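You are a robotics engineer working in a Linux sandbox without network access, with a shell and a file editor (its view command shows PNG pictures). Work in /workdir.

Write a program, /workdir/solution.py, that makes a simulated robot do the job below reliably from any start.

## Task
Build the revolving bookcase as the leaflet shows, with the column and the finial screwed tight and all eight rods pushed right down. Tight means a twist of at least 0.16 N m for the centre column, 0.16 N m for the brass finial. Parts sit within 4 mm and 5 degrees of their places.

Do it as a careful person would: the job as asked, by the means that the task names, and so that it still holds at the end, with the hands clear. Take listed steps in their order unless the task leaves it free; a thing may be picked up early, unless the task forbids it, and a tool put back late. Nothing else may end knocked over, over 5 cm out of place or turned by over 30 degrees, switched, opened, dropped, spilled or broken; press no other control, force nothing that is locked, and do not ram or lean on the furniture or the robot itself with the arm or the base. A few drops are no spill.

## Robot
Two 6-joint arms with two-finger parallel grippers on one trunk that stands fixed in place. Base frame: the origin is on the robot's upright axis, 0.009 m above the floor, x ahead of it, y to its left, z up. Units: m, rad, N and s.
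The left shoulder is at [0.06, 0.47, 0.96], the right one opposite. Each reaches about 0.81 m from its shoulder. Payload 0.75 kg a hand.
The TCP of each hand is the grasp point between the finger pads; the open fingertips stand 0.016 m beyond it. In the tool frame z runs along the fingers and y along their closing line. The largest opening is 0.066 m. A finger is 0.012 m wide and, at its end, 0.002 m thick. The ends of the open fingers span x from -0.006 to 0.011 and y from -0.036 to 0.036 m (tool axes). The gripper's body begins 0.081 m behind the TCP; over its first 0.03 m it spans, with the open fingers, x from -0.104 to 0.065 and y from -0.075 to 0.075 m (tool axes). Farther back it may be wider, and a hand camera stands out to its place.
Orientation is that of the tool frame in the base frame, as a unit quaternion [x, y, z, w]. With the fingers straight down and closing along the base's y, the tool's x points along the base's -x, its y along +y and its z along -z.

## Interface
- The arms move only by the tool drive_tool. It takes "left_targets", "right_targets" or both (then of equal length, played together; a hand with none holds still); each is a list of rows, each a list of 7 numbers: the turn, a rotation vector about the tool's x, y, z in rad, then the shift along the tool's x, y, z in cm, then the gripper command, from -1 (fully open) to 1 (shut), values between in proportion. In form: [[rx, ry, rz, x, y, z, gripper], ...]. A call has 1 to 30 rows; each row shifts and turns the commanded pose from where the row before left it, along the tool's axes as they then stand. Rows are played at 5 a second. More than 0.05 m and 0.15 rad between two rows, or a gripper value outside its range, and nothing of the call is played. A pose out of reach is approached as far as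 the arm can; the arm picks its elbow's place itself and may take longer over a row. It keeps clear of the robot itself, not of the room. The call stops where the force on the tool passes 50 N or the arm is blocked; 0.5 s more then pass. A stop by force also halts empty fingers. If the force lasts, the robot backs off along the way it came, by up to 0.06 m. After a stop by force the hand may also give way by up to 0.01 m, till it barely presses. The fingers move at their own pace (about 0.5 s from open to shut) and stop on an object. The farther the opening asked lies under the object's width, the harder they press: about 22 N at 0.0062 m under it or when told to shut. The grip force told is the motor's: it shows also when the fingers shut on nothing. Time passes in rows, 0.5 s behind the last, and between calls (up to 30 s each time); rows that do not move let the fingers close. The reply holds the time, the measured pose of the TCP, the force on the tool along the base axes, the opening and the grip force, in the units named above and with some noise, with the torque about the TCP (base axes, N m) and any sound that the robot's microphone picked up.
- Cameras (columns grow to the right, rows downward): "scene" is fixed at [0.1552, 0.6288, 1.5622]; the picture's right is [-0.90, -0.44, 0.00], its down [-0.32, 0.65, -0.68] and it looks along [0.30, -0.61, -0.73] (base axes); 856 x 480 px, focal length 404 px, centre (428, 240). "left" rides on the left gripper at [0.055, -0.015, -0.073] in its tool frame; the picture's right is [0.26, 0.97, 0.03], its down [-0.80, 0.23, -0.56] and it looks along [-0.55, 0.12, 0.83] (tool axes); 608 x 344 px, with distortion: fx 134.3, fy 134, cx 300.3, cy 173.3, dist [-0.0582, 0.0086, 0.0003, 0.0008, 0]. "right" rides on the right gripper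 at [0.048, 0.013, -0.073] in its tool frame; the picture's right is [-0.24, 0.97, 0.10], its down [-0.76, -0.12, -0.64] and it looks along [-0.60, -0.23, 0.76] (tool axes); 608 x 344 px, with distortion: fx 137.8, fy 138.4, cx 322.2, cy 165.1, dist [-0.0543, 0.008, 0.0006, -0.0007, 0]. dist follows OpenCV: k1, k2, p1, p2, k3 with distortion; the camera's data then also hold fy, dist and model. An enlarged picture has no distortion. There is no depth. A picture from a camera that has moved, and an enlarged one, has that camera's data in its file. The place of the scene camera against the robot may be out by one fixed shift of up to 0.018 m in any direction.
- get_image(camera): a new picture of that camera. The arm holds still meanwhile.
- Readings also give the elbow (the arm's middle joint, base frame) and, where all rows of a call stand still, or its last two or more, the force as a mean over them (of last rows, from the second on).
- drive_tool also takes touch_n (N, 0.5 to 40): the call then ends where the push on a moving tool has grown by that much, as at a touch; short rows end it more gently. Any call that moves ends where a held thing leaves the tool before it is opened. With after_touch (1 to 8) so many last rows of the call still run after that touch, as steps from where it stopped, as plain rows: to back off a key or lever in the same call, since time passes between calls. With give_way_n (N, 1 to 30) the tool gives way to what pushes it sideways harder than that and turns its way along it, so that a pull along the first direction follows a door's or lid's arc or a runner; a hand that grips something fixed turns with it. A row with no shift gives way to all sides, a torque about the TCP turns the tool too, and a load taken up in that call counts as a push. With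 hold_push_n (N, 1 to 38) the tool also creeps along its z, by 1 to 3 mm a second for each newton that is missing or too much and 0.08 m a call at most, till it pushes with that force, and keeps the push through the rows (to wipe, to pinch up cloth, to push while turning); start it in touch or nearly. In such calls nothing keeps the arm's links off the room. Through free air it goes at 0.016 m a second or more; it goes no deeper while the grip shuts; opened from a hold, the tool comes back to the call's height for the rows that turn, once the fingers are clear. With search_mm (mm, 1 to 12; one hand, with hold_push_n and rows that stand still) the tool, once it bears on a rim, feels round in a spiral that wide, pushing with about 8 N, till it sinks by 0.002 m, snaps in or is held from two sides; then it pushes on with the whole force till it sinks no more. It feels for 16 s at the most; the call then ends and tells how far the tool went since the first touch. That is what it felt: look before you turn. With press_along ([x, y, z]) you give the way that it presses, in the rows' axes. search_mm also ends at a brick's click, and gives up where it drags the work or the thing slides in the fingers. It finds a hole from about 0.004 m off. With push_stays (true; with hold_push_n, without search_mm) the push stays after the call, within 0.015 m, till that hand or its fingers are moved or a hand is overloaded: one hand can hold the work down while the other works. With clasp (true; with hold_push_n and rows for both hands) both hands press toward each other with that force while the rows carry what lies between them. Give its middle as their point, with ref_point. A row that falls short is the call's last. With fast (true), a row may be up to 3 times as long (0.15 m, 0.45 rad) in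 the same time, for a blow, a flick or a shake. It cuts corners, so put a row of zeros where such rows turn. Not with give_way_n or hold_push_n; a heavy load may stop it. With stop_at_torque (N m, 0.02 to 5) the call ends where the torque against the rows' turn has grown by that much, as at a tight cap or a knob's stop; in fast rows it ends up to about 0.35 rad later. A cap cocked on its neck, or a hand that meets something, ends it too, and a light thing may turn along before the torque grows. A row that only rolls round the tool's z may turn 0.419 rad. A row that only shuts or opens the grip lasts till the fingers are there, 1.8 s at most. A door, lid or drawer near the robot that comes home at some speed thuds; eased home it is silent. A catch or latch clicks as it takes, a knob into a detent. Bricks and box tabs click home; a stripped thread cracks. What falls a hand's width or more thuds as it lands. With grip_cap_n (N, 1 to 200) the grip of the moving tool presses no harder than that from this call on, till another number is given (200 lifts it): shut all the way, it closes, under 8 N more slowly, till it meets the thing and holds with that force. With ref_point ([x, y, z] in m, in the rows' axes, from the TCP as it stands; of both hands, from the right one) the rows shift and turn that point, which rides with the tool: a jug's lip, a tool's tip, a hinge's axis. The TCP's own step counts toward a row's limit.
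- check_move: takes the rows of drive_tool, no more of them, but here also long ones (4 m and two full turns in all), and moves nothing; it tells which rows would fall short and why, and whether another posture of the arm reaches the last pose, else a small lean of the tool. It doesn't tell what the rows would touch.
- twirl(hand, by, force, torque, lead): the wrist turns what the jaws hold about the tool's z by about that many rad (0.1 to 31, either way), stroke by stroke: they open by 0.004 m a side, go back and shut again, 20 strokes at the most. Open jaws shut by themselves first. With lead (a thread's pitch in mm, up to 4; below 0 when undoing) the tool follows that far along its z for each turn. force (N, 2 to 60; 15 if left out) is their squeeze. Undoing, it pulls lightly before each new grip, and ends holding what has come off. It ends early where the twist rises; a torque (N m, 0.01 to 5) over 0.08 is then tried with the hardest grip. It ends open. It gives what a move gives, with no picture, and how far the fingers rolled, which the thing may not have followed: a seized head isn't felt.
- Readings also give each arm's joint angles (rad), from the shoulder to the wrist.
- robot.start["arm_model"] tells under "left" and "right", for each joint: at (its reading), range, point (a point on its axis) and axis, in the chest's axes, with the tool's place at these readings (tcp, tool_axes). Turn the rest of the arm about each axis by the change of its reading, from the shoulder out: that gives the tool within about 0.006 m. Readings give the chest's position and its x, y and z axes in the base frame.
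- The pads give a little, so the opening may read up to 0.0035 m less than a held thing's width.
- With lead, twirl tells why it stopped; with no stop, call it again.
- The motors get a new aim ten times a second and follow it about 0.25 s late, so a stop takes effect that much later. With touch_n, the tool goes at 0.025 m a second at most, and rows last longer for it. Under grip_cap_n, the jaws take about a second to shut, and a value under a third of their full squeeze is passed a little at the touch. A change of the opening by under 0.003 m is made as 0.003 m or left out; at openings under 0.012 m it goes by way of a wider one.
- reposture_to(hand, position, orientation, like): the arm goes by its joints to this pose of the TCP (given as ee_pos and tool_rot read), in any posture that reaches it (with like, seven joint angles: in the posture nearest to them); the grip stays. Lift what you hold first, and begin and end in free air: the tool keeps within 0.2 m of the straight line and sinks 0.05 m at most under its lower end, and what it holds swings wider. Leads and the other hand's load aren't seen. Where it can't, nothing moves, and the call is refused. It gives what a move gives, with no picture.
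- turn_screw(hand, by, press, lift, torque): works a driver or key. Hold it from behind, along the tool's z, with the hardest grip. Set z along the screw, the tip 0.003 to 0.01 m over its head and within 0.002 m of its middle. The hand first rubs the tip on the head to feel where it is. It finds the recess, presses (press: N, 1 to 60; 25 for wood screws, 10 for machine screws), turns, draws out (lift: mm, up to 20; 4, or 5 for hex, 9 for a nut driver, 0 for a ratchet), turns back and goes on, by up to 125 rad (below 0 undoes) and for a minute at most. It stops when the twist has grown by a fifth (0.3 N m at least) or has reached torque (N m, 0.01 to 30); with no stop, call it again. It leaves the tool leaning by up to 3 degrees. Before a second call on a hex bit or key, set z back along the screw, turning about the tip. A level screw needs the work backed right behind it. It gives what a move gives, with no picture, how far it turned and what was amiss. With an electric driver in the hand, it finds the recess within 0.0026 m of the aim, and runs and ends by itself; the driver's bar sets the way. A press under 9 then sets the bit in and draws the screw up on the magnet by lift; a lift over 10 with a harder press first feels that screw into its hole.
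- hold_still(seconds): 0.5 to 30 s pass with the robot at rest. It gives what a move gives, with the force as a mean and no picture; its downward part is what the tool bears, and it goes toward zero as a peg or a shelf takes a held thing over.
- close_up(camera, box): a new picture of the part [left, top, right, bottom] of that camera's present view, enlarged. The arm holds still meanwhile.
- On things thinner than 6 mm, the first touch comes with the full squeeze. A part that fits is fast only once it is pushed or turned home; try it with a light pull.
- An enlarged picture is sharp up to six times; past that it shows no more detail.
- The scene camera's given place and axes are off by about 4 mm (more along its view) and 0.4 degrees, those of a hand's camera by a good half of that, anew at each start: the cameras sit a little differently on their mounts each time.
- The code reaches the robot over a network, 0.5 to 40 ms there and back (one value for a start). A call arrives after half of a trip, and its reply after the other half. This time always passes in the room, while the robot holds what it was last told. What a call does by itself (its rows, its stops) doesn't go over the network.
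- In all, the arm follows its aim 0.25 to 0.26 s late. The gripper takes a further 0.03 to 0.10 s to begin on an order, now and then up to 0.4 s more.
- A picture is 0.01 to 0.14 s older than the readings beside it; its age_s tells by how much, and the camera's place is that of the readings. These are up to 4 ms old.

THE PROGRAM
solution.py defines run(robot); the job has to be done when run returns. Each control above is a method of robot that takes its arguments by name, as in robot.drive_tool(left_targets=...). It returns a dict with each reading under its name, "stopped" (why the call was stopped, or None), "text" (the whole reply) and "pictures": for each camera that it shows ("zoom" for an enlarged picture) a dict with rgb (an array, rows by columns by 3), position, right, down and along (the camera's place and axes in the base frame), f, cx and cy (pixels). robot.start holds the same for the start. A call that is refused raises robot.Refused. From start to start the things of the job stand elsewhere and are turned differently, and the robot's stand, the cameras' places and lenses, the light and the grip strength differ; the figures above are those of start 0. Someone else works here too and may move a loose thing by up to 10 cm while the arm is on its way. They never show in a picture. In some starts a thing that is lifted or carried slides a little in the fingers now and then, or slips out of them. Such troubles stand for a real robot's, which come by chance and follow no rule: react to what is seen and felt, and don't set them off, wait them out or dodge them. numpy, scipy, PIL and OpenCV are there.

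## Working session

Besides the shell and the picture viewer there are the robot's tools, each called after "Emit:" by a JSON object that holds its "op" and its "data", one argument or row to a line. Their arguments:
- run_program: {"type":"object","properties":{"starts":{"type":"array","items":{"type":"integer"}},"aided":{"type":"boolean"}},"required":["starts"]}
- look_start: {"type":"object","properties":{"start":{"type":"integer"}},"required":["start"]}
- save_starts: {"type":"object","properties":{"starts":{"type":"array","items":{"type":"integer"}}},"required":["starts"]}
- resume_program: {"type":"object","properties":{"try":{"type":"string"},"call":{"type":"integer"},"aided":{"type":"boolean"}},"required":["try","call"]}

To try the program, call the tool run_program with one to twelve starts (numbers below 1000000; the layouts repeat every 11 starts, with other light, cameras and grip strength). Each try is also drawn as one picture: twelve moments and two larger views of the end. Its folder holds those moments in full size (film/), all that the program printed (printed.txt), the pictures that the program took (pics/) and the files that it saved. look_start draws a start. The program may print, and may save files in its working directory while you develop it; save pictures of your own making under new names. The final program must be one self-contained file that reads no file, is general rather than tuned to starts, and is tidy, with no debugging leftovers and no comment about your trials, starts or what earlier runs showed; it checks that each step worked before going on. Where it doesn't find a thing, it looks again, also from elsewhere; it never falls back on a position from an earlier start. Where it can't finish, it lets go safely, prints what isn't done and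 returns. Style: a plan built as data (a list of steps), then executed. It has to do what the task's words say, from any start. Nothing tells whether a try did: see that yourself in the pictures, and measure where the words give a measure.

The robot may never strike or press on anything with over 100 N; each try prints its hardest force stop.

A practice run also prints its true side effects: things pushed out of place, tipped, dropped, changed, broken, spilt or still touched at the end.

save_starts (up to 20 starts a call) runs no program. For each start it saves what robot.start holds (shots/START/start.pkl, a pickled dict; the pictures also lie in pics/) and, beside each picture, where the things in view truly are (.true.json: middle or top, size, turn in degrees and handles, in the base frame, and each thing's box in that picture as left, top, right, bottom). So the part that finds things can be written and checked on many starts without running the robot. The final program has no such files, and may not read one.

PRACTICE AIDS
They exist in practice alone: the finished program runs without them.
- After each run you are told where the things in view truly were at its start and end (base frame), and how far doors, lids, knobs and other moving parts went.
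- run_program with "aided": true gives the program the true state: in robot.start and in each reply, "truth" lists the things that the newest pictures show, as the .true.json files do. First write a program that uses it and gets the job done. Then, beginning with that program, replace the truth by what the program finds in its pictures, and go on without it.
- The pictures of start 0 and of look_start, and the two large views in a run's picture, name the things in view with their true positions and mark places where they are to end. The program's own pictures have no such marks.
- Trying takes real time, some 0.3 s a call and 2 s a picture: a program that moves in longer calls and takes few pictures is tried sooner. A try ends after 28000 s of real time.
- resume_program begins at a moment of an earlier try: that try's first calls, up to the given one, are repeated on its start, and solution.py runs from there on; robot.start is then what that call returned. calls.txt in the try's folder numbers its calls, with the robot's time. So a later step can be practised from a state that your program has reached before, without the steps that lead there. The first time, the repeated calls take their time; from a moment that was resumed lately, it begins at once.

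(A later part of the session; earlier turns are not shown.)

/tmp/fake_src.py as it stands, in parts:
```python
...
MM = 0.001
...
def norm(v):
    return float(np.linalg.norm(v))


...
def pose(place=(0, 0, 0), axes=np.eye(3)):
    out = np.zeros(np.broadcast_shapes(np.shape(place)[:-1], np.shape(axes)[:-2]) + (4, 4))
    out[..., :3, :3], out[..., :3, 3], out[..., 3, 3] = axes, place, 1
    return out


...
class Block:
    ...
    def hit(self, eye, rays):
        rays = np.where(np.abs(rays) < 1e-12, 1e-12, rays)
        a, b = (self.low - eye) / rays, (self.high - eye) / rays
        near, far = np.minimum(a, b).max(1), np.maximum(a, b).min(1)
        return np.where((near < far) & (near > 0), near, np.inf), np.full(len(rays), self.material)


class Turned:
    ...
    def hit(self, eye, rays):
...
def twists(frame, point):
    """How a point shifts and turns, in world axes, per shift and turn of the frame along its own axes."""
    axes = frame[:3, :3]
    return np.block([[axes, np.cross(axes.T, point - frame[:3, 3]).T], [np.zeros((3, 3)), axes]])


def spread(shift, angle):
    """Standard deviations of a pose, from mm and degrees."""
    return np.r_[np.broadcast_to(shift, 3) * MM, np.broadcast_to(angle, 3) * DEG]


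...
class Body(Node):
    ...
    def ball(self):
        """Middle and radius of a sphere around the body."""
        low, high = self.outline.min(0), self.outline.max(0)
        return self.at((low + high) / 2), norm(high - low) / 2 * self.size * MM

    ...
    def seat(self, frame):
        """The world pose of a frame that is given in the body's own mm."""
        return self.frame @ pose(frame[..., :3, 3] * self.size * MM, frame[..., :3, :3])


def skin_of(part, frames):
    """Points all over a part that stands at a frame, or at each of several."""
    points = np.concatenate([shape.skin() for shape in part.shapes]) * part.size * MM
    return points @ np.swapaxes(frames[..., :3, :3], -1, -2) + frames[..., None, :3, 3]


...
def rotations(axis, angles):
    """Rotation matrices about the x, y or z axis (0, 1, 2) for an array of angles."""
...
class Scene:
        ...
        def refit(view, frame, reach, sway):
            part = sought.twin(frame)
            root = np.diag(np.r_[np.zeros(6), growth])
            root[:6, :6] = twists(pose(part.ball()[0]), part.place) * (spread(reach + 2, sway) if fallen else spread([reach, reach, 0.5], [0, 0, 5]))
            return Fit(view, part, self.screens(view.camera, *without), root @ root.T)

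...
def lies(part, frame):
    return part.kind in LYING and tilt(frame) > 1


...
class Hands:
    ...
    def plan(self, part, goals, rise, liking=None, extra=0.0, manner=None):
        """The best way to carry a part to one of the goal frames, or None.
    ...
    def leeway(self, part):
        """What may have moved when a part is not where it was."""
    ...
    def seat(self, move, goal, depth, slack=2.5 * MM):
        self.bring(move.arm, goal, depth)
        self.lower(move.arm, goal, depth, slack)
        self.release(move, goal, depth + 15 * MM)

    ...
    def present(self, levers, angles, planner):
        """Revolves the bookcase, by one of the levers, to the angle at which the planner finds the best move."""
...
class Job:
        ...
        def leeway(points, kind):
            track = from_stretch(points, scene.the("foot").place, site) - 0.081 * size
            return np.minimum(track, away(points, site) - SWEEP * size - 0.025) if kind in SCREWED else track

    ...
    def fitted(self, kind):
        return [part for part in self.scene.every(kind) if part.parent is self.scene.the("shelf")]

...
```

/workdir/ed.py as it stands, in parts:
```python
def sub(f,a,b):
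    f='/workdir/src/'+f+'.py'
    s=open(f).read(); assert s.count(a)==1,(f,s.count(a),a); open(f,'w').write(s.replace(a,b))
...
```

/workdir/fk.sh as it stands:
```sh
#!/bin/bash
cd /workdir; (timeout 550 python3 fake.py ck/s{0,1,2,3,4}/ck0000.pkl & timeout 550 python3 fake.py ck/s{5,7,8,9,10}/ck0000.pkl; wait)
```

```bash
cd /workdir && cat src/i_job.py
```

```text
# ---------------------------------------------------------------- the job

LANDMARKS = ("shelf", "top", "rack", "stand", "foot")
SMALL_PARTS = ("column", "ring", "finial")
SCREWED = ("column", "finial")
SWEEP = 156 * MM


def from_stretch(points, a, b):
    """Level distances of points from the stretch between a and b."""
    run, offsets = (b - a)[:2], (points - a)[..., :2]
    share = np.clip(offsets @ run / max(run @ run, 1e-9), 0, 1)
    return np.linalg.norm(offsets - share[..., None] * run, axis=-1)


def some_of(frames, count):
    return np.random.default_rng(0).permutation(frames)[:count]


class Job:
    """The steps of the build. Each one checks its own result and may be run again after a setback."""

    def __init__(self, robot):
        self.robot, self.scene = robot, Scene(robot)
        self.hands = Hands(self.scene)
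        self.belief, self.pilot = self.scene.belief, self.hands.pilot
        self.site, self.wanted, self.berth = None, None, None

    def find(self, part, tiles):
        """Looks for a part, or a holder with what stands in it, anywhere in some close-ups; tells whether it is there."""
        scene = self.scene
        content, slots = HOLDERS.get(part.kind, (None, ()))
        inside = [other for other in scene.parts if other.parent is part]
        slots = () if part in scene.parts else slots
        places = [slot[:3, 3] for slot in slots] + [part.local(other.place) for other in inside if content]
        fits = scene.search(part.filled(places) if places else part, tiles, [part, *inside])
        if fits:
            scene.rest(part, fits[0].found.frame, spread([15, 15, 0.1], [0, 0, 4]))
            for slot in slots:
                scene.put(Body(content), part, part.seat(slot), spread([1.2, 0.7, 0.7], [1.2, 1.2 * (content == "rod"), 0.5]))
            scene.observe(fits[0].view, part)
        return bool(fits)

    def find_loose(self, part, tiles):
        """As find, for a known part that may have fallen or been knocked over."""
        scene, others = self.scene, [other for other in self.scene.parts if other is not part] + [self.scene.plinth]
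        for fit in scene.search(part, tiles, [part], fallen=True)[:2]:
            with contextlib.suppress(Setback):
                scene.put(part, scene.table, fit.found.frame, spread(8, 4), pose(fit.found.ball()[0]))
                self.hands.gauge(part, fit.view.camera)
                if part.corners()[:, 2].min() < scene.height + 4 * MM:
                    scene.rest(part, part.frame, spread([3, 3, 0.2], 1))
                if scene.unease(part, others) < 0.4:
                    return True
        return False

    def nearest_arm(self, place):
        return min(self.scene.arms, key=lambda arm: away(place, arm.shoulder))

    def lookouts(self, spots):
        """The camera of a hand that is held over each of some spots of the table in turn, and that spot."""
        for spot in (np.r_[spot[:2], self.scene.height] for spot in spots):
            arm = self.nearest_arm(spot)
            with contextlib.suppress(Setback):
                self.hands.employ(arm)
                self.pilot.overlook(arm, spot)
                yield arm.camera, spot

    def vantages(self, *likely):
        """Sets of close-ups of the likely spots and then of the whole table: from over it, and with the arms parked."""
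        scene = self.scene
        for spots in (likely, [(0.42, side * out) for out in (0.1, 0.4) for side in (1, -1)]):
            for camera, spot in self.lookouts(spots):
                yield scene.tiles(camera, spot[:2] + [[-0.25], [0.25]])
            self.hands.employ(None)
            for spot in likely:
                yield scene.tiles(scene.camera, spot[:2] + [[-0.13], [0.13]])
            yield scene.tiles(scene.camera)

    def seek(self, part, *likely):
        find = self.find_loose if part in self.scene.parts and part.kind in TUMBLES else self.find
        if not any(find(part, tiles) for tiles in self.vantages(*likely)):
            raise Setback(f"the {part.kind} is nowhere to be seen")

    def missing(self):
        return (Body(kind, size=self.belief.size) for kind in LANDMARKS + SMALL_PARTS if not self.scene.every(kind))

    def survey(self):
        """Finds what the scene camera shows, and looks further only while there is too little to calibrate on."""
        for tiles in self.vantages():
            for part in self.missing():
                self.find(part, tiles)
            if sum(part.kind in LANDMARKS for part in self.missing()) < 2:
                return
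        raise Setback("too few parts are to be seen")

    def gather(self):
        """Finds the parts that were hidden, and where the table has room."""
        scene = self.scene
        for part in self.missing():
            self.seek(part)
        for camera, _ in self.lookouts([(0.42, -0.42), (0.42, 0.42)]):
            scene.map_table(camera)
        self.hands.employ(None)
        for part in scene.parts:
            scene.look(scene.camera, part)
        scene.map_table(scene.camera)

    def calibrate(self):
        """Looks at the large parts from many postures, which tells where each arm and camera truly is."""
        scene = self.scene
        for arm in scene.arms:
            self.hands.employ(arm)
            near = sorted((part for part in scene.parts if part.kind in LANDMARKS), key=lambda part: norm(part.place - arm.shoulder))[:3]
            for count, roll in enumerate((0, 0, 0, 1.2, -1.2, 1.2, -1.2, 1.2, -1.2)):
                try:
                    self.pilot.inspect(arm, near[count % 3], (0.24, 0.36), (-0.2, 0.9), (roll - 0.4, roll + 0.4), 60 * MM)
                except Setback:
                    continue
                for part in near[count % 3:] + near[:count % 3]:
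                    scene.look(arm.camera, part, self.hands.leeway(part) if count > 2 else None)
            if self.belief.doubt(arm.tool, near[0], arm.tool.place)[3:].max() > 0.6 * DEG:
                raise Setback(f"the {arm.name} hand's camera saw too little")

    def choose_site(self, arm):
        """Where the bookcase revolves freely, both arms reach it and the given one gets right over its axis."""
        scene, sweep = self.scene, SWEEP * self.belief.size
        sites = np.stack(np.meshgrid(np.arange(0.19 + sweep, 0.5, 0.004), np.arange(-0.2, 0.2, 0.004), [scene.height]), -1).reshape(-1, 3)
        cost = 30 * np.maximum(away(sites, arm.shoulder) - 0.522, 0) + away(sites, scene.other(arm).shoulder)
        for kind, radius, weight in (("rack", sweep + 0.015, 30), ("stand", sweep + 0.015, 30), ("top", 0.1, 60), ("top", sweep + 0.01, 3)):
            cost += weight * np.maximum(radius - scene.the(kind).distance(sites), 0)
        return sites[cost.argmin()]

    def fetch(self, part, goals, rise, liking=None, **wishes):
        """Takes a part in a way that gets it to one of the goals, if need be by setting it down elsewhere first."""
        self.wanted, self.berth = part, None
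        for arm in self.scene.arms:
            if arm.load:
                move = arm.load is part and self.hands.regoal(arm, goals, rise, liking)
                if move:
                    return move
                self.hands.put_back()
        for relays in (2, 1, 0):
            move = self.hands.plan(part, goals, rise, liking, **wishes)
            if move:
                self.hands.take(part, move)
                return move
            if not (relays and part.parent is self.scene.table and self.relay(part, goals, rise, liking)):
                raise Setback(f"the {part.kind} is out of reach")

    def relay(self, part, goals, rise, liking):
        """Stands a part where it can be taken on to the goals, or else lays it where it can be stood up; tells whether it did."""
        attitudes = [np.eye(3)] * (part.kind not in ("partition", "rod"))
        if lies(part, part.frame):
            attitudes.append(swing(part.axis, unit(level(part.axis))) @ part.frame[:3, :3])
        for axes in attitudes:
            stops = some_of(self.scene.free_stops(part, axes), 3000)
            extra = self.hands.onward(part, stops, some_of(goals, 200), rise, liking) + away(stops[:, :3, 3], part.place)
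            move = self.hands.plan(part, stops, 80 * MM, extra=extra)
            if move:
                self.hands.take(part, move)
                self.hands.set_down(move, stops[move.choice])
                return True
            goals, rise, liking = stops[np.isfinite(extra)], 80 * MM, None
        return False

    def stow(self, part, holder, turns):
        """Puts a stray partition or rod back in its holder, from which it can be taken the right way."""
        slots = np.array(HOLDERS[holder.kind][1])
        slots = slots[self.vacant(holder, part.kind, slots[:, :3, 3])]
        depth = holder.outline[:, 2].max() - slots[0, 2, 3]
        move, goal = self.fetch_for(part, holder, (slots[:, None] @ turns).reshape(-1, 4, 4), depth)
        self.hands.seat(move, goal, depth * MM, 10 * MM)

    def make_room(self):
        """Stands aside what is in the bookcase's way. What is screwed on goes to the arm that has more room for it."""
        scene, size = self.scene, self.belief.size
        spots = scene.free_stops(scene.the("column"))[:, :3, 3]
        arm = max(scene.arms, key=lambda arm: (away(spots, arm.shoulder) < 0.45).sum())
        self.site = site = self.choose_site(arm)

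        def leeway(points, kind):
            track = from_stretch(points, scene.the("foot").place, site) - 0.081 * size
            return np.minimum(track, away(points, site) - SWEEP * size - 0.025) if kind in SCREWED else track

        for kind in ("shelf", "column", "finial", "ring"):
            part = scene.the(kind)
            stranded = kind in SCREWED and away(part.place, arm.shoulder) > 0.55
            if leeway(skin_of(part, part.frame), kind).min() < 0.012 or stranded or lies(part, part.frame) or part.parent is not scene.table:
                stops = scene.free_stops(part)
                reach = np.min([away(stops[:, :3, 3], one.shoulder) for one in ([arm] if kind in SCREWED else scene.arms)], axis=0)
                goals = stops[(leeway(skin_of(part, stops), kind).min(1) > 0.025) & (reach < 0.53) & (reach > 0.26)]
                move = self.fetch(part, goals, 80 * MM, extra=2 * away(goals[:, :3, 3], part.place))
                self.hands.set_down(move, goals[move.choice])

    def draw_foot(self):
        """Slides the foot, which is too heavy to lift, to the site; one finger pushes on the spindle."""
        foot = self.wanted = self.scene.the("foot")
        for _ in range(8):
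            shift = level(self.site - foot.place)
            if norm(shift) < 7 * MM:
                self.hands.focus = foot.place + np.outer([0.06, 0.22], EZ), self.scene.parts, 0.3
                return
            across = foot.frame[:3, :3].T @ np.cross(EZ, unit(shift))
            move = self.hands.plan(foot, shifted(foot.frame, shift)[None], 60 * MM, lambda axes: 8 * (axes[:, :, 1] @ across) ** 2)
            if move is None:
                raise Setback("the foot is out of reach")
            self.hands.seize(foot, move)
            self.hands.drag(foot, move, shift)
        raise Setback("the foot does not come")

    def fetch_for(self, part, host, seats, depth, **wishes):
        """Takes a part to the best of the seats, which are given in the host's mm; returns the move and that seat as a node."""
        move = self.fetch(part, host.seat(seats), (depth + 22) * MM, **wishes)
        self.berth = Node(inverse(host.frame) @ host.seat(seats[move.choice]), host)
        return move, self.berth

    def stack(self, kind, host, height, depth, turns=ANY_TURN):
        """Threads a part onto the bookcase's axis."""
        part, host = self.scene.the(kind), self.scene.the(host)
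        if part.parent is not host:
            move, goal = self.fetch_for(part, host, pose(height * EZ) @ turns, depth, manner=leverage)
            self.hands.seat(move, goal, depth * MM * host.size)
        self.hands.examine(part)

    @property
    def station(self):
        """The bearing, from the bookcase's axis, at which rods go in: between the robot and the arm that fetches them."""
        arm = self.nearest_arm(self.scene.the("stand").place)
        return bearing(arm.shoulder - self.site) + arm.side * 45 * DEG

    def stack_board(self, kind, host, height, depth):
        """The shelf goes on with a pair of rod holes at the station, and the top square with it."""
        yaw = self.station - bearing(ROD_HOLES[:2].sum(0)) if kind == "shelf" else self.scene.the("shelf").yaw
        self.stack(kind, host, height, depth, upright(np.zeros(3), yaw - self.scene.the(host).yaw) @ QUARTERS)

    def screw(self, kind, host, height):
        hands, part, host = self.hands, self.scene.the(kind), self.scene.the(host)
        if part.parent is host:
            move = self.regrip(part, plumb)
        else:
            move, goal = self.fetch_for(part, host, pose((height + 6.5) * EZ) @ ANY_TURN, 5, liking=plumb)
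            hands.start_thread(move.arm, goal)
            self.scene.put(part, host, shifted(goal.frame, -1 * MM * EZ), SEATED)
        hands.let_go(move.arm, move.handle, 5 * MM)
        hands.tighten(part, move)
        self.scene.put(part, host, host.seat(pose(height * EZ)), spread([0.3, 0.3, 2], 0.3))
        hands.review(move.arm)
        hands.examine(part)
        if host.local(part.place)[2] > height + 3.5:
            raise Setback(f"the {kind} got tight short of its seat")

    def regrip(self, part, liking):
        move = self.hands.plan(part, part.frame[None], 30 * MM, liking)
        if move is None:
            raise Setback(f"the {part.kind} is out of reach")
        self.hands.seize(part, move)
        return move

    def fitted(self, kind):
        return [part for part in self.scene.every(kind) if part.parent is self.scene.the("shelf")]

    def vacant(self, host, kind, places):
        """Which of the places in a host hold no part of that kind."""
        there = [part.place for part in self.scene.every(kind) if part.parent is host]
        return np.array([all(away(place, other) > 12 * MM for other in there) for place in host.at(places)])

    def next_of(self, kind):
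        """Of the parts of a kind that are still to go in, one that has left its holder, or else the nearest to an arm."""
        left = [part for part in self.scene.every(kind) if part.parent is not self.scene.the("shelf")]
        return min(left, key=lambda part: (in_holder(part), min(away(part.place, arm.shoulder) for arm in self.scene.arms)))

    def host_of(self, part):
        """What a part rests on, or was taken from."""
        return self.hands.origin[0].parent if any(arm.load is part for arm in self.scene.arms) else part.parent

    def slot_partition(self, number):
        """Brings a partition in from the side, just over the shelf, and lowers it into a groove that is turned within reach."""
        if len(self.fitted("partition")) >= number:
            return
        hands, shelf, part = self.hands, self.scene.the("shelf"), self.next_of("partition")
        grooves = shifted(GROOVES[self.vacant(shelf, "partition", GROOVES[:, :3, 3])], 8 * EZ)
        seats = np.r_[grooves, grooves @ QUARTERS[2]]

        def asides():
            return shelf.seat(np.r_[grooves, grooves])[:, :3, :3] @ [22 * MM, 22 * MM, 0]

        def manner(arm, tools):
            return hands.effort(arm, shifted(tools, np.repeat(asides(), len(tools) // len(seats), 0)), 35 * MM)

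        if self.host_of(part) is self.scene.table:
            self.stow(part, self.scene.the("rack"), QUARTERS[::2])
        if self.fitted("partition") and in_holder(part):
            hands.present(self.fitted("partition"), [0, np.pi / 2, -np.pi / 2], lambda: hands.plan(part, shelf.seat(seats), 30 * MM, manner=manner))
        move, goal = self.fetch_for(part, shelf, seats, 8.5, manner=manner)
        hands.bring(move.arm, goal, 8.5 * MM, asides()[move.choice])
        hands.lower(move.arm, goal, 8.5 * MM)
        hands.release(move, goal, 50 * MM)

    def straighten(self):
        """Stands up any partition that leans in its groove."""
        hands = self.hands
        for _ in range(6):
            for part in self.fitted("partition"):
                hands.gauge(part)
            part = max(self.fitted("partition"), key=lambda part: tilt(part.offset))
            if tilt(part.offset) < 2 * DEG:
                return
            hands.present(self.fitted("rod") or [other for other in self.fitted("partition") if other is not part],
                          np.arange(-180, 180, 20) * DEG, lambda: hands.flank(part))
            hands.right(part)
        raise Setback("the partitions do not stay upright")

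    def thread_rod(self, rod):
        """Turns a vacant hole to the station and feeds a rod's tip through the top board there."""
        hands, shelf, top = self.hands, self.scene.the("shelf"), self.scene.the("top")
        holes = ROD_HOLES[self.vacant(shelf, "rod", ROD_HOLES)]
        offsets = np.array([wrap(self.station - shelf.yaw - bearing(hole)) for hole in holes])
        nearest = np.abs(offsets).argmin()
        if len(holes) == len(ROD_HOLES):
            pair = apply(upright(shelf.place, self.station - bearing(ROD_HOLES[:2].sum(0))), 0.95 * ROD_HOLES[:2] * shelf.size * MM)
            hands.focus = np.concatenate([pair + height * EZ for height in (0.03, 0.1, 0.22)]), self.scene.every("rod"), 0.23
        elif abs(offsets[nearest]) > 30 * DEG and in_holder(rod):
            hands.revolve(self.fitted("rod"), offsets[np.abs(offsets - offsets[nearest]) < 0.4].mean())
        outward = unit(level(shelf.at(holes[nearest]) - shelf.place))
        mouth = rotations(2, shelf.yaw - top.yaw - self.skew) @ holes[nearest]

        def manner(arm, tools):
            overhang = np.abs(top.local((tools @ arm.mount)[:, :3, 3])[:, :2]).max(1)
            return 4 * (1 - (tools[:, :3, 1] @ outward) ** 2) + 1.5 * ramp(overhang, 130, 110) + hands.effort(arm, tools, -0.17)

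        move, goal = self.fetch_for(rod, top, pose(mouth) @ ANY_TURN, 10, manner=manner)
        self.berth = Node(shifted(goal.offset, -162 * MM * top.size * EZ), top)
        hands.bring(move.arm, goal, 10 * MM)
        hands.lower(move.arm, goal, 10 * MM, 4 * MM)
        hands.origin = self.berth, move

    def insert_rod(self, number):
        hands, shelf, top = self.hands, self.scene.the("shelf"), self.scene.the("top")
        while len(self.fitted("rod")) < number:
            rod = self.next_of("rod")
            if self.host_of(rod) is self.scene.table:
                self.stow(rod, self.scene.the("stand"), ANY_TURN)
            if self.host_of(rod) is not top:
                self.thread_rod(rod)
            hole = rotations(2, top.yaw + self.skew - shelf.yaw) @ ROD_HOLES[away(top.at(ROD_HOLES), rod.at(165 * EZ)).argmin()]
            move, goal = self.fetch_for(rod, shelf, pose(hole + 8 * EZ) @ ANY_TURN, 8.5)
            top.offset = top.offset @ upright(np.zeros(3), self.skew)
            hands.plunge(move.arm, goal, 8.5 * MM)
            move.arm.press(8.0)
            hands.shortfall(move.arm, goal)
            hands.release(move, goal, 40 * MM)
            self.check_rod(rod)

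    @property
    def skew(self):
        """The turn that would set the top board square with the shelf."""
        return wrap(self.scene.the("shelf").yaw - self.scene.the("top").yaw, np.pi / 2)

    def check_rod(self, rod):
        self.hands.gauge(rod)
        if rod.parent.local(rod.place)[2] > 12:
            self.belief.attach(rod, self.scene.the("top"))
            raise Setback("a rod is not right down")

    def check_all(self):
        """Makes sure that the later steps have upset nothing."""
        self.insert_rod(len(ROD_HOLES))
        self.straighten()
        for rod in self.fitted("rod"):
            self.check_rod(rod)
        for arm in self.scene.arms:
            self.hands.review(arm)
        if abs(self.skew) > 1.2 * DEG:
            self.hands.revolve(self.fitted("rod"), 0)

    def trace(self, part, place):
        """Finds a part that went missing at a place: back where it came from, where it was to go, or lying about."""
        for seat in (self.hands.origin and self.hands.origin[0], self.berth):
            if seat and seat.parent is not self.scene.table and away(seat.place, place) < 20 * MM:
                self.scene.put(part, seat.parent, seat.frame, spread([1.5, 1.5, 3], 2))
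                if any((self.scene.look(camera, part) or 0) > 0.7 for camera in self.hands.outlooks(part)):
                    return
        self.seek(part, place)

    def recover(self):
        """Frees the hand after a setback, and finds the wanted part again unless that is still held."""
        scene, hands, part = self.scene, self.hands, self.wanted
        for arm in scene.arms:
            if arm.name not in hands.posts:
                hands.disengage(arm)
            if hands.focus:
                hands.review(arm)
        if hands.lost is None and part and part.parent is scene.table and (tilt(part.frame) > 0.2 or not hands.sees(part)):
            hands.lost = part.place
        if hands.lost is not None:
            self.trace(part, hands.lost)
            hands.lost = None
        elif part and in_holder(part) and not hands.sees(part.parent):
            self.seek(part.parent, part.parent.place)

    def stand_down(self):
        """Lets go of everything safely and clears the hands away."""
        for arm, means in itertools.product(self.scene.arms, (self.hands.put_back, self.hands.put_down)):
            with contextlib.suppress(Setback):
                if arm.load:
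                    means()
        with contextlib.suppress(Setback):
            self.hands.employ(None)

    def attempt(self, step):
        """Runs a step, again and again while anything goes wrong; tells whether it got done."""
        for count in range(8):
            try:
                if count:
                    self.recover()
                step.action(self, *step.arguments)
                return True
            except Exception as trouble:
                print(f"{step.title}: {trouble}")
        return False


Step = namedtuple("Step", "title action arguments", defaults=[()])
PLAN = [
    Step("find the parts", Job.survey),
    Step("calibrate the arms", Job.calibrate),
    Step("find the hidden parts", Job.gather),
    Step("make room", Job.make_room),
    Step("foot within reach", Job.draw_foot),
    Step("ring on the spindle", Job.stack, ("ring", "foot", 26, 62.5)),
    Step("shelf on the spindle", Job.stack_board, ("shelf", "foot", 36, 52.5)),
    Step("column screwed tight", Job.screw, ("column", "foot", 76)),
    *(Step(f"partition {n} in its groove", Job.slot_partition, (n,)) for n in range(1, 5)),
    Step("partitions upright", Job.straighten),
    Step("top board on the pin", Job.stack_board, ("top", "column", 130, 40)),
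    *(Step(f"rod {n} pushed down", Job.insert_rod, (n,)) for n in range(1, 9)),
    Step("finial screwed tight", Job.screw, ("finial", "column", 158.5)),
    Step("everything in its place", Job.check_all),
]


def run(robot):
    job = Job(robot)
    undone = list(itertools.dropwhile(job.attempt, PLAN))
    job.stand_down()
    print("Not done: " + "; ".join(step.title for step in undone) if undone else "The bookcase is built.")
```

```bash
cd /workdir && ./fk.sh 2>&1 | tail -30
```

```text
ck/s0/ck0000.pkl ok 750 cpu 52 [338.8  32.  735.8]
ck/s1/ck0000.pkl ok 761 cpu 47 [352.7  40.  738.8]
ck/s2/ck0000.pkl ok 751 cpu 38 [339.2  32.  737.5]
ck/s3/ck0000.pkl ok 738 cpu 47 [335.8  28.  737.1]
ck/s4/ck0000.pkl ok 739 cpu 45 [338.5  32.  736.8]
ck/s5/ck0000.pkl ok 822 cpu 44 [340.5  32.  736.5]
ck/s7/ck0000.pkl ok 745 cpu 52 [351.3  40.  738.1]
ck/s8/ck0000.pkl ok 738 cpu 53 [346.4  36.  736.6]
ck/s9/ck0000.pkl ok 751 cpu 48 [341.9  32.  738.3]
ck/s10/ck0000.pkl ok 759 cpu 53 [340.1  32.  737.1]
```

```bash
cd /workdir && awk 'length>140{print FILENAME": "FNR": "$0}' src/*.py; cat ed.py; cat build.py
```

```text
src/f_scene.py: 157:             root[:6, :6] = twists(pose(part.ball()[0]), part.place) * (spread(reach + 2, sway) if fallen else spread([reach, reach, 0.5], [0, 0, 5]))
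src/f_scene.py: 163:         rough = [(score, refit(view, frame, step / MM, 5)) for score, frame, view in sorted(hits, key=lambda hit: -hit[0])[:30 if fallen else 10]]
src/g_plan.py: 55:         axes = outward @ rotations(1, -lean) @ rotations(2, share * twist - angle) @ Rotation.from_rotvec(np.outer(share, tipping)).as_matrix()
src/g_plan.py: 94:                 knots[1:3] += self.random.random() * self.random.uniform([-0.3, -0.9, -0.5, -0.3, -0.5, -0.3], [0.3, 0, 0.7, 0.3, 0.5, 0.3], (2, 6))
src/g_plan.py: 95:                 yield np.concatenate([np.linspace(a, b, 2 + int(norm((b - a) * [30, 30, 25, 12, 12, 8])))[1:] for a, b in zip(knots, knots[1:])])
src/g_plan.py: 100:         ways = [(0.7, 0, 1)] * bool(tool[2, 2] > -0.7 and not arm.load) + [*itertools.product((1, 0.7, 0.4), (0, 8 * MM), (0, 0.7)), (0, 0, 0)]
src/i_job.py: 191:             if leeway(skin_of(part, part.frame), kind).min() < 0.012 or stranded or lies(part, part.frame) or part.parent is not scene.table:
src/i_job.py: 296:             hands.present(self.fitted("partition"), [0, np.pi / 2, -np.pi / 2], lambda: hands.plan(part, shelf.seat(seats), 30 * MM, manner=manner))
def sub(f,a,b):
    f='/workdir/src/'+f+'.py'
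    s=open(f).read(); assert s.count(a)==1,(f,s.count(a),a); open(f,'w').write(s.replace(a,b))
def method(f,name,text):
    """replace def/class `name` (with its indentation) by text"""
    import re
    f='/workdir/src/'+f+'.py';s=open(f).read()
    m=list(re.finditer(r'^( *)(def|class) '+name+r'\b',s,re.M));assert len(m)==1,(name,len(m));m=m[0]
    e=re.compile(r'\n+(?= {0,%d}\S)'%len(m.group(1))).search(s,m.end())
    open(f,'w').write(s[:m.start()]+text.strip('\n')+(s[e.start():] if e else '\n'))
"""build.py [final] [last=N] [ck=path] [loose=N setbacks allowed] [first=step] [rec: recover first] [x=extra.py]"""
import sys,glob,base64,zlib
a=dict((x.split('=')+[1])[:2] for x in sys.argv[1:])
s=''.join(open(f).read() for f in sorted(glob.glob('/workdir/src/*.py')))
if 'final' not in a:
    s+=open('/workdir/z_dev.py').read()
    s+='\nLAST=%s\nSTRICT=%s\nRESUME=%r\n'%(a.get('last',99),'%s\nFIRST=%s'%(a.get('loose',0),a.get('first',0)),base64.b64encode(zlib.compress(open(a['ck'],'rb').read())) if 'ck' in a else None)
    if 'rec' in a: s+='D.resumed=True\n'
    if 'x' in a: s+=open(a['x']).read()
compile(s,'solution.py','exec')
open('/workdir/solution.py','w').write(s)
```

```bash
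cd /workdir && sed -n 130,199p src/f_scene.py; sed -n 40,112p src/g_plan.py
```

```text
        """A grid of points on the table around the middle of a cell, and on top of the supports there."""
        ticks, sky = np.arange(-0.135, 0.135, step), cell + 50 * EZ
        spots = cell + np.stack(np.meshgrid(ticks, ticks, [0]), -1).reshape(-1, 3)
        rise = 50 - cast_rays(sky, unit(spots - sky), supports)[0]
        return np.r_[spots, spots[rise > 0] + np.outer(rise[rise > 0], EZ)]

    def unease(self, body, others):
        """From 0 up, how far a body cuts into the table or the others, or lacks their support under its middle."""
        points = skin_of(body, body.frame)
        clear = np.minimum(gaps(points[:, None], 0, others), points[:, 2] - self.height)
        props = (points[clear < max(clear.min(), 0) + 12 * MM] - body.ball()[0]) @ ANY_TURN[:, :3, 0].T
        return ramp(abs(clear.min() - 2.5 * MM), 6.5 * MM, 14.5 * MM) + ramp(-props.max(0).min(), 20 * MM, 50 * MM)

    def search(self, sought, tiles, without, fallen=False):
        """The fits of a body that rests anywhere in the tiles, each borne out by a close-up; the likeliest comes first."""
        step = np.clip(0.07 * sought.ball()[1], 3 * MM, {"stand": 6, "rod": 4}.get(sought.kind, 10) * MM)
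        supports = [part for part in self.parts + [self.plinth] if fallen and part not in without]
        growth = 0.008 + np.sqrt(self.belief.covariance[0, 0])
        bodies, hits = [sought.twin(stance) for stance in stances(sought, fallen)], []
        for view, cells in tiles:
            sweep = Sweep(view, self.screens(view.camera, *without))
            for spots in (self.resting_places(cell, step, supports) for cell in cells):
                hits += [(*sweep.best(body, spots, step), view) for body in bodies]

        def refit(view, frame, reach, sway):
            part = sought.twin(frame)
            root = np.diag(np.r_[np.zeros(6), growth])
            root[:6, :6] = twists(pose(part.ball()[0]), part.place) * (spread(reach + 2, sway) if fallen else spread([reach, reach, 0.5], [0, 0, 5]))
            return Fit(view, part, self.screens(view.camera, *without), root @ root.T)

        def merit(fit):
            return fit.support - (0.3 * self.unease(fit.found, supports) if fallen else 0)

        rough = [(score, refit(view, frame, step / MM, 5)) for score, frame, view in sorted(hits, key=lambda hit: -hit[0])[:30 if fallen else 10]]
        rough = [fit for score, fit in sorted(rough, key=lambda pair: -pair[0] - merit(pair[1])) if fit.count >= 20]
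        close = []
        for fit in rough[:10 if fallen else 5]:
            if merit(fit) > max(0.35, merit(rough[0]) - 0.2) and all(norm(fit.found.place - c.body.place) > 0.012 for c in close):
                view = self.view(fit.view.camera, fit.found.corners(), 15 * MM)
                rivals = [rival.found.frame for rival in (rough if fallen else [fit]) if norm(rival.found.place - fit.found.place) < 0.012]
                close += [max((refit(view, frame, reach, reach) for frame in rivals for reach in (1, 3, 5)), key=merit)] if view else []
        return sorted((fit for fit in close if fit.support > FOUND and fit.count >= 30), key=merit, reverse=True)

    def map_table(self, camera):
        """Maps what a camera shows of the plain and unbroken surface on which the parts lie."""
        grid, eye = FINE_GRID + self.height * EZ, camera.place
        view = self.view(camera, grid.reshape(-1, 3)[::37])
        tone = np.stack(tones(cv2.GaussianBlur(view.sample(view.project(grid)), (0, 0), 0.8)), -1)
        amid, shown = within(np.concatenate([part.corners() for part in self.parts])), view.shows(view.project(grid))
        hidden = grown(np.isfinite(cast_rays(eye, unit(grid - eye).reshape(-1, 3), self.screens(camera))[0]).reshape(amid.shape), 3)
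        if not (amid & shown & ~hidden).any():
            return
        plain = (np.abs(tone - np.median(tone[amid & shown & ~hidden], 0)) < [0.6, 0.1, 0.12]).all(-1) & shown
        smooth = (cv2.morphologyEx(tone, cv2.MORPH_GRADIENT, np.ones((3, 3))) < [0.13, 0.05, 0.06]).all(-1)
        patches = cv2.connectedComponents((~grown(hidden | ~plain | ~smooth, 2)).astype(np.uint8), connectivity=4)[1]
        wide = np.isin(patches, patches[~grown(patches == 0, 9)])
        surface = grown(np.isin(patches, patches[~grown(~amid, 5) | grown(amid, 14) & wide]) & (patches > 0), 2)
        self.mapped |= within(grid[surface | amid]) & (surface | amid | plain & ~hidden | grown(hidden, 2) & grown(amid, 8))

    def free_stops(self, part, axes=np.eye(3)):
        """Frames at which a part can rest on the mapped table, clear of the others, with the given axes turned any way."""
        surface, gap = np.uint8(~grown(~self.mapped, 2)), (15 if part.kind in ("shelf", "top") else 37) * MM
        others, stops = [other for other in self.parts if other is not part], []
        for stance in ANY_TURN @ stance_of(part, axes):
            points = skin_of(part, stance)
            shadow = cv2.fillConvexPoly(np.zeros((91, 91), np.uint8), cv2.convexHull(np.int32(45.5 + points[:, :2] / 0.004)), 1)
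            inside = cv2.erode(surface, shadow, borderValue=0) & (FINE_GRID[..., 0] + points[:, 0].min() - gap > 0.185)
            spots = FINE_GRID[::5, ::5][inside[::5, ::5] > 0] + self.height * EZ
            stops.append(shifted(stance, spots[gaps(spots[:, None] + points, 0, others) > gap]))
        return np.concatenate(stops)

    def path(self, arm, goal, detours):
        """Joints along a path round the shoulder. Each detour is a share of the way, a height, a pull inward and a lean."""
        start, last = arm.tool.frame, arm.linkage.solve(goal)
        first, final = ((bearing(f[:3, 3] - arm.shoulder), norm((f[:3, 3] - arm.shoulder)[:2]), f[2, 3]) for f in (start, goal))
        rough = (last - arm.joints) @ [1, 0, 0, 0, 0, -1]
        twist = rough + wrap(twist_of(goal[:3, :3] @ start[:3, :3].T) - rough)
        tipping = turn_of(turn(-twist * EZ) @ goal[:3, :3] @ start[:3, :3].T)
        knots = np.array([(first[0] + share * (final[0] - first[0]), first[1] + share * (final[1] - first[1]) - pull, height, share, lean)
                          for share, height, pull, lean in [(0, first[2], 0, 0), *detours, (1, final[2], 0, 0)]])
        weights = [max(first[1], final[1]), 1, 1, 0.25 * np.hypot(twist, norm(tipping)), 0.25]
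        rows = np.concatenate([np.linspace(a, b, int(np.ceil(norm((b - a) * weights) / 0.018)) + 1)[1:]
                               for a, b in zip(knots, knots[1:])] + [knots[-1:]])
        angle, radius, height, share, lean = rows.T
        outward = rotations(2, angle)
        axes = outward @ rotations(1, -lean) @ rotations(2, share * twist - angle) @ Rotation.from_rotvec(np.outer(share, tipping)).as_matrix()
        return arm.linkage.solve(pose(level(arm.shoulder) + radius[:, None] * outward[..., 0] + np.outer(height, EZ), axes @ start[:3, :3]))

    def travel(self, arm, goal, margin=25 * MM):
        """Takes the tool, and what it holds, to a pose by a free path."""
        opening = max(arm.width, arm.opening)
        ends = np.array([arm.joints, arm.linkage.solve(goal)])
        if not np.isfinite(ends).all():
            raise Setback("a pose is out of reach")
        tight = self.clearance(arm, ends, opening)
        low, high = np.minimum(JOINT_RANGE[0], ends.min(0) - 0.01), np.maximum(JOINT_RANGE[1], ends.max(0) + 0.01)
        best, least = None, np.inf
        for path in self.routes(arm, goal):
            if ((path > low) & (path < high)).all() and np.abs(np.diff(np.r_[ends[:1], path], axis=0)).max() < 0.25:
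                hand = arm.balls(np.r_[ends, path], opening)[0]
                away = np.linalg.norm(hand[2:, None] - hand[:2], axis=-1).mean(-1)
                wanted = np.minimum((tight - 2 * MM + 0.2 * away).min(1), margin)
                short = (wanted - self.clearance(arm, path, opening)).max()
                if short < least:
                    best, least = path, short
                if short <= 0:
                    break
        if least > 0.6 * margin:
            raise Setback("no free path")
        arm.follow(best, 0.9, 40 * MM)

    def routes(self, arm, goal):
        """Paths to a pose, the plainest first. Boards are kept level."""
        heights, ends = (arm.tool.place[2], goal[2, 3]), np.array([arm.joints, arm.linkage.solve(goal)])
        most_lean = 0 if arm.load and arm.load.kind in ("shelf", "top") else 0.6
        yield self.path(arm, goal, [])
        for rise, pull in itertools.product(np.arange(0, 0.21, 0.04), (0, 0.06, 0.12)):
            yield self.path(arm, goal, [(share, max(heights) + rise, pull, 0) for share in (0, 1)])
        for count in range(500):
            shares = np.sort(np.clip(self.random.uniform([-0.2, 0, 0.7], [0.3, 1, 1.2]), 0, 1))
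            rise, pull, lean = self.random.random((3, 1)) * self.random.uniform(0.2, 1, (3, 3)) * [[0.35], [0.3], [most_lean]]
            yield self.path(arm, goal, list(zip(shares, np.interp(shares, (0, 1), heights) + rise, pull - 0.04, lean)))
            if most_lean and (count > 150 or not arm.load):
                knots = ends[[0, 0, 1, 1]]
                knots[1:3] += self.random.random() * self.random.uniform([-0.3, -0.9, -0.5, -0.3, -0.5, -0.3], [0.3, 0, 0.7, 0.3, 0.5, 0.3], (2, 6))
                yield np.concatenate([np.linspace(a, b, 2 + int(norm((b - a) * [30, 30, 25, 12, 12, 8])))[1:] for a, b in zip(knots, knots[1:])])

    def above(self, arm, rise):
        """The tool's pose raised by so much; also drawn back, where empty fingers reach in from the side or the reach calls for it."""
        tool = arm.tool.frame
        ways = [(0.7, 0, 1)] * bool(tool[2, 2] > -0.7 and not arm.load) + [*itertools.product((1, 0.7, 0.4), (0, 8 * MM), (0, 0.7)), (0, 0, 0)]
        goals = shifted(tool, np.array(ways) @ [rise * EZ, unit(level(arm.shoulder - tool[:3, 3])), -rise * level(tool[:3, 2])])
        return goals[np.argmax(np.r_[np.isfinite(awkwardness(arm.linkage.solve(goals[:-1]))), True])]

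    def park(self, arm):
        """Draws the arm in over the robot's platform, where it hides least from the scene camera."""
        scene = self.scene
        spots = np.array([[x, y, scene.height] for x in (0.24, 0.34, 0.5) for y in np.arange(-0.55, 0.5, 0.05)])
        angles = -arm.side * np.array([85, 100, 115, 130]) * DEG
        goals = pose(arm.shoulder + 0.24 * rotations(2, angles)[..., 0] + 0.06 * EZ, attitude(angles))
        self.travel(arm, goals[np.argmin(self.hiding(arm, arm.linkage.solve(goals), spots) + 0.03 * np.abs(angles))])

    def hiding(self, arm, joints, spots):
```

```bash
cd /workdir && cat > /tmp/e.py <<'EOF'
from ed import *
sub('f_scene','''            root[:6, :6] = twists(pose(part.ball()[0]), part.place) * (spread(reach + 2, sway) if fallen else spread([reach, reach, 0.5], [0, 0, 5]))
''','''            play = spread(reach + 2, sway) if fallen else spread([reach, reach, 0.5], [0, 0, 5])
            root[:6, :6] = twists(pose(part.ball()[0]), part.place) * play
''')
sub('f_scene','''        rough = [(score, refit(view, frame, step / MM, 5)) for score, frame, view in sorted(hits, key=lambda hit: -hit[0])[:30 if fallen else 10]]
''','''        hits.sort(key=lambda hit: -hit[0])
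        rough = [(score, refit(view, frame, step / MM, 5)) for score, frame, view in hits[:30 if fallen else 10]]
''')
sub('g_plan','''        outward = rotations(2, angle)
        axes = outward @ rotations(1, -lean) @ rotations(2, share * twist - angle) @ Rotation.from_rotvec(np.outer(share, tipping)).as_matrix()
''','''        outward, tipped = rotations(2, angle), Rotation.from_rotvec(np.outer(share, tipping)).as_matrix()
        axes = outward @ rotations(1, -lean) @ rotations(2, share * twist - angle) @ tipped
''')
sub('g_plan','''                knots = ends[[0, 0, 1, 1]]
                knots[1:3] += self.random.random() * self.random.uniform([-0.3, -0.9, -0.5, -0.3, -0.5, -0.3], [0.3, 0, 0.7, 0.3, 0.5, 0.3], (2, 6))
                yield np.concatenate([np.linspace(a, b, 2 + int(norm((b - a) * [30, 30, 25, 12, 12, 8])))[1:] for a, b in zip(knots, knots[1:])])
''','''                knots, wander = ends[[0, 0, 1, 1]], ([-0.3, -0.9, -0.5, -0.3, -0.5, -0.3], [0.3, 0, 0.7, 0.3, 0.5, 0.3])
                knots[1:3] += self.random.random() * self.random.uniform(*wander, (2, 6))
                yield np.concatenate([np.linspace(a, b, 2 + int(norm((b - a) * [30, 30, 25, 12, 12, 8])))[1:]
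                                      for a, b in zip(knots, knots[1:])])
''')
sub('g_plan','''        ways = [(0.7, 0, 1)] * bool(tool[2, 2] > -0.7 and not arm.load) + [*itertools.product((1, 0.7, 0.4), (0, 8 * MM), (0, 0.7)), (0, 0, 0)]
''','''        sideways = bool(tool[2, 2] > -0.7 and not arm.load)
        ways = [(0.7, 0, 1)] * sideways + [*itertools.product((1, 0.7, 0.4), (0, 8 * MM), (0, 0.7)), (0, 0, 0)]
''')
sub('i_job','''            if leeway(skin_of(part, part.frame), kind).min() < 0.012 or stranded or lies(part, part.frame) or part.parent is not scene.table:
''','''            unready = lies(part, part.frame) or part.parent is not scene.table
            if leeway(skin_of(part, part.frame), kind).min() < 0.012 or stranded or unready:
''')
sub('i_job','''            hands.present(self.fitted("partition"), [0, np.pi / 2, -np.pi / 2], lambda: hands.plan(part, shelf.seat(seats), 30 * MM, manner=manner))
''','''            hands.present(self.fitted("partition"), [0, np.pi / 2, -np.pi / 2],
                          lambda: hands.plan(part, shelf.seat(seats), 30 * MM, manner=manner))
''')
EOF
PYTHONPATH=/workdir python3 /tmp/e.py && awk 'length>140{print FILENAME": "FNR}' src/*.py; ./fk.sh 2>&1 | tail -12; python3 build.py loose=30; cp -r src bak/src_042
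```

```text
ck/s0/ck0000.pkl ok 750 cpu 50 [338.8  32.  735.8]
ck/s1/ck0000.pkl ok 761 cpu 47 [352.7  40.  738.8]
ck/s2/ck0000.pkl ok 751 cpu 36 [339.2  32.  737.5]
ck/s3/ck0000.pkl ok 738 cpu 43 [335.8  28.  737.1]
ck/s4/ck0000.pkl ok 739 cpu 42 [338.5  32.  736.8]
ck/s5/ck0000.pkl ok 822 cpu 41 [340.5  32.  736.5]
ck/s7/ck0000.pkl ok 745 cpu 51 [351.3  40.  738.1]
ck/s8/ck0000.pkl ok 738 cpu 51 [346.4  36.  736.6]
ck/s9/ck0000.pkl ok 751 cpu 43 [341.9  32.  738.3]
ck/s10/ck0000.pkl ok 759 cpu 50 [340.1  32.  737.1]
```

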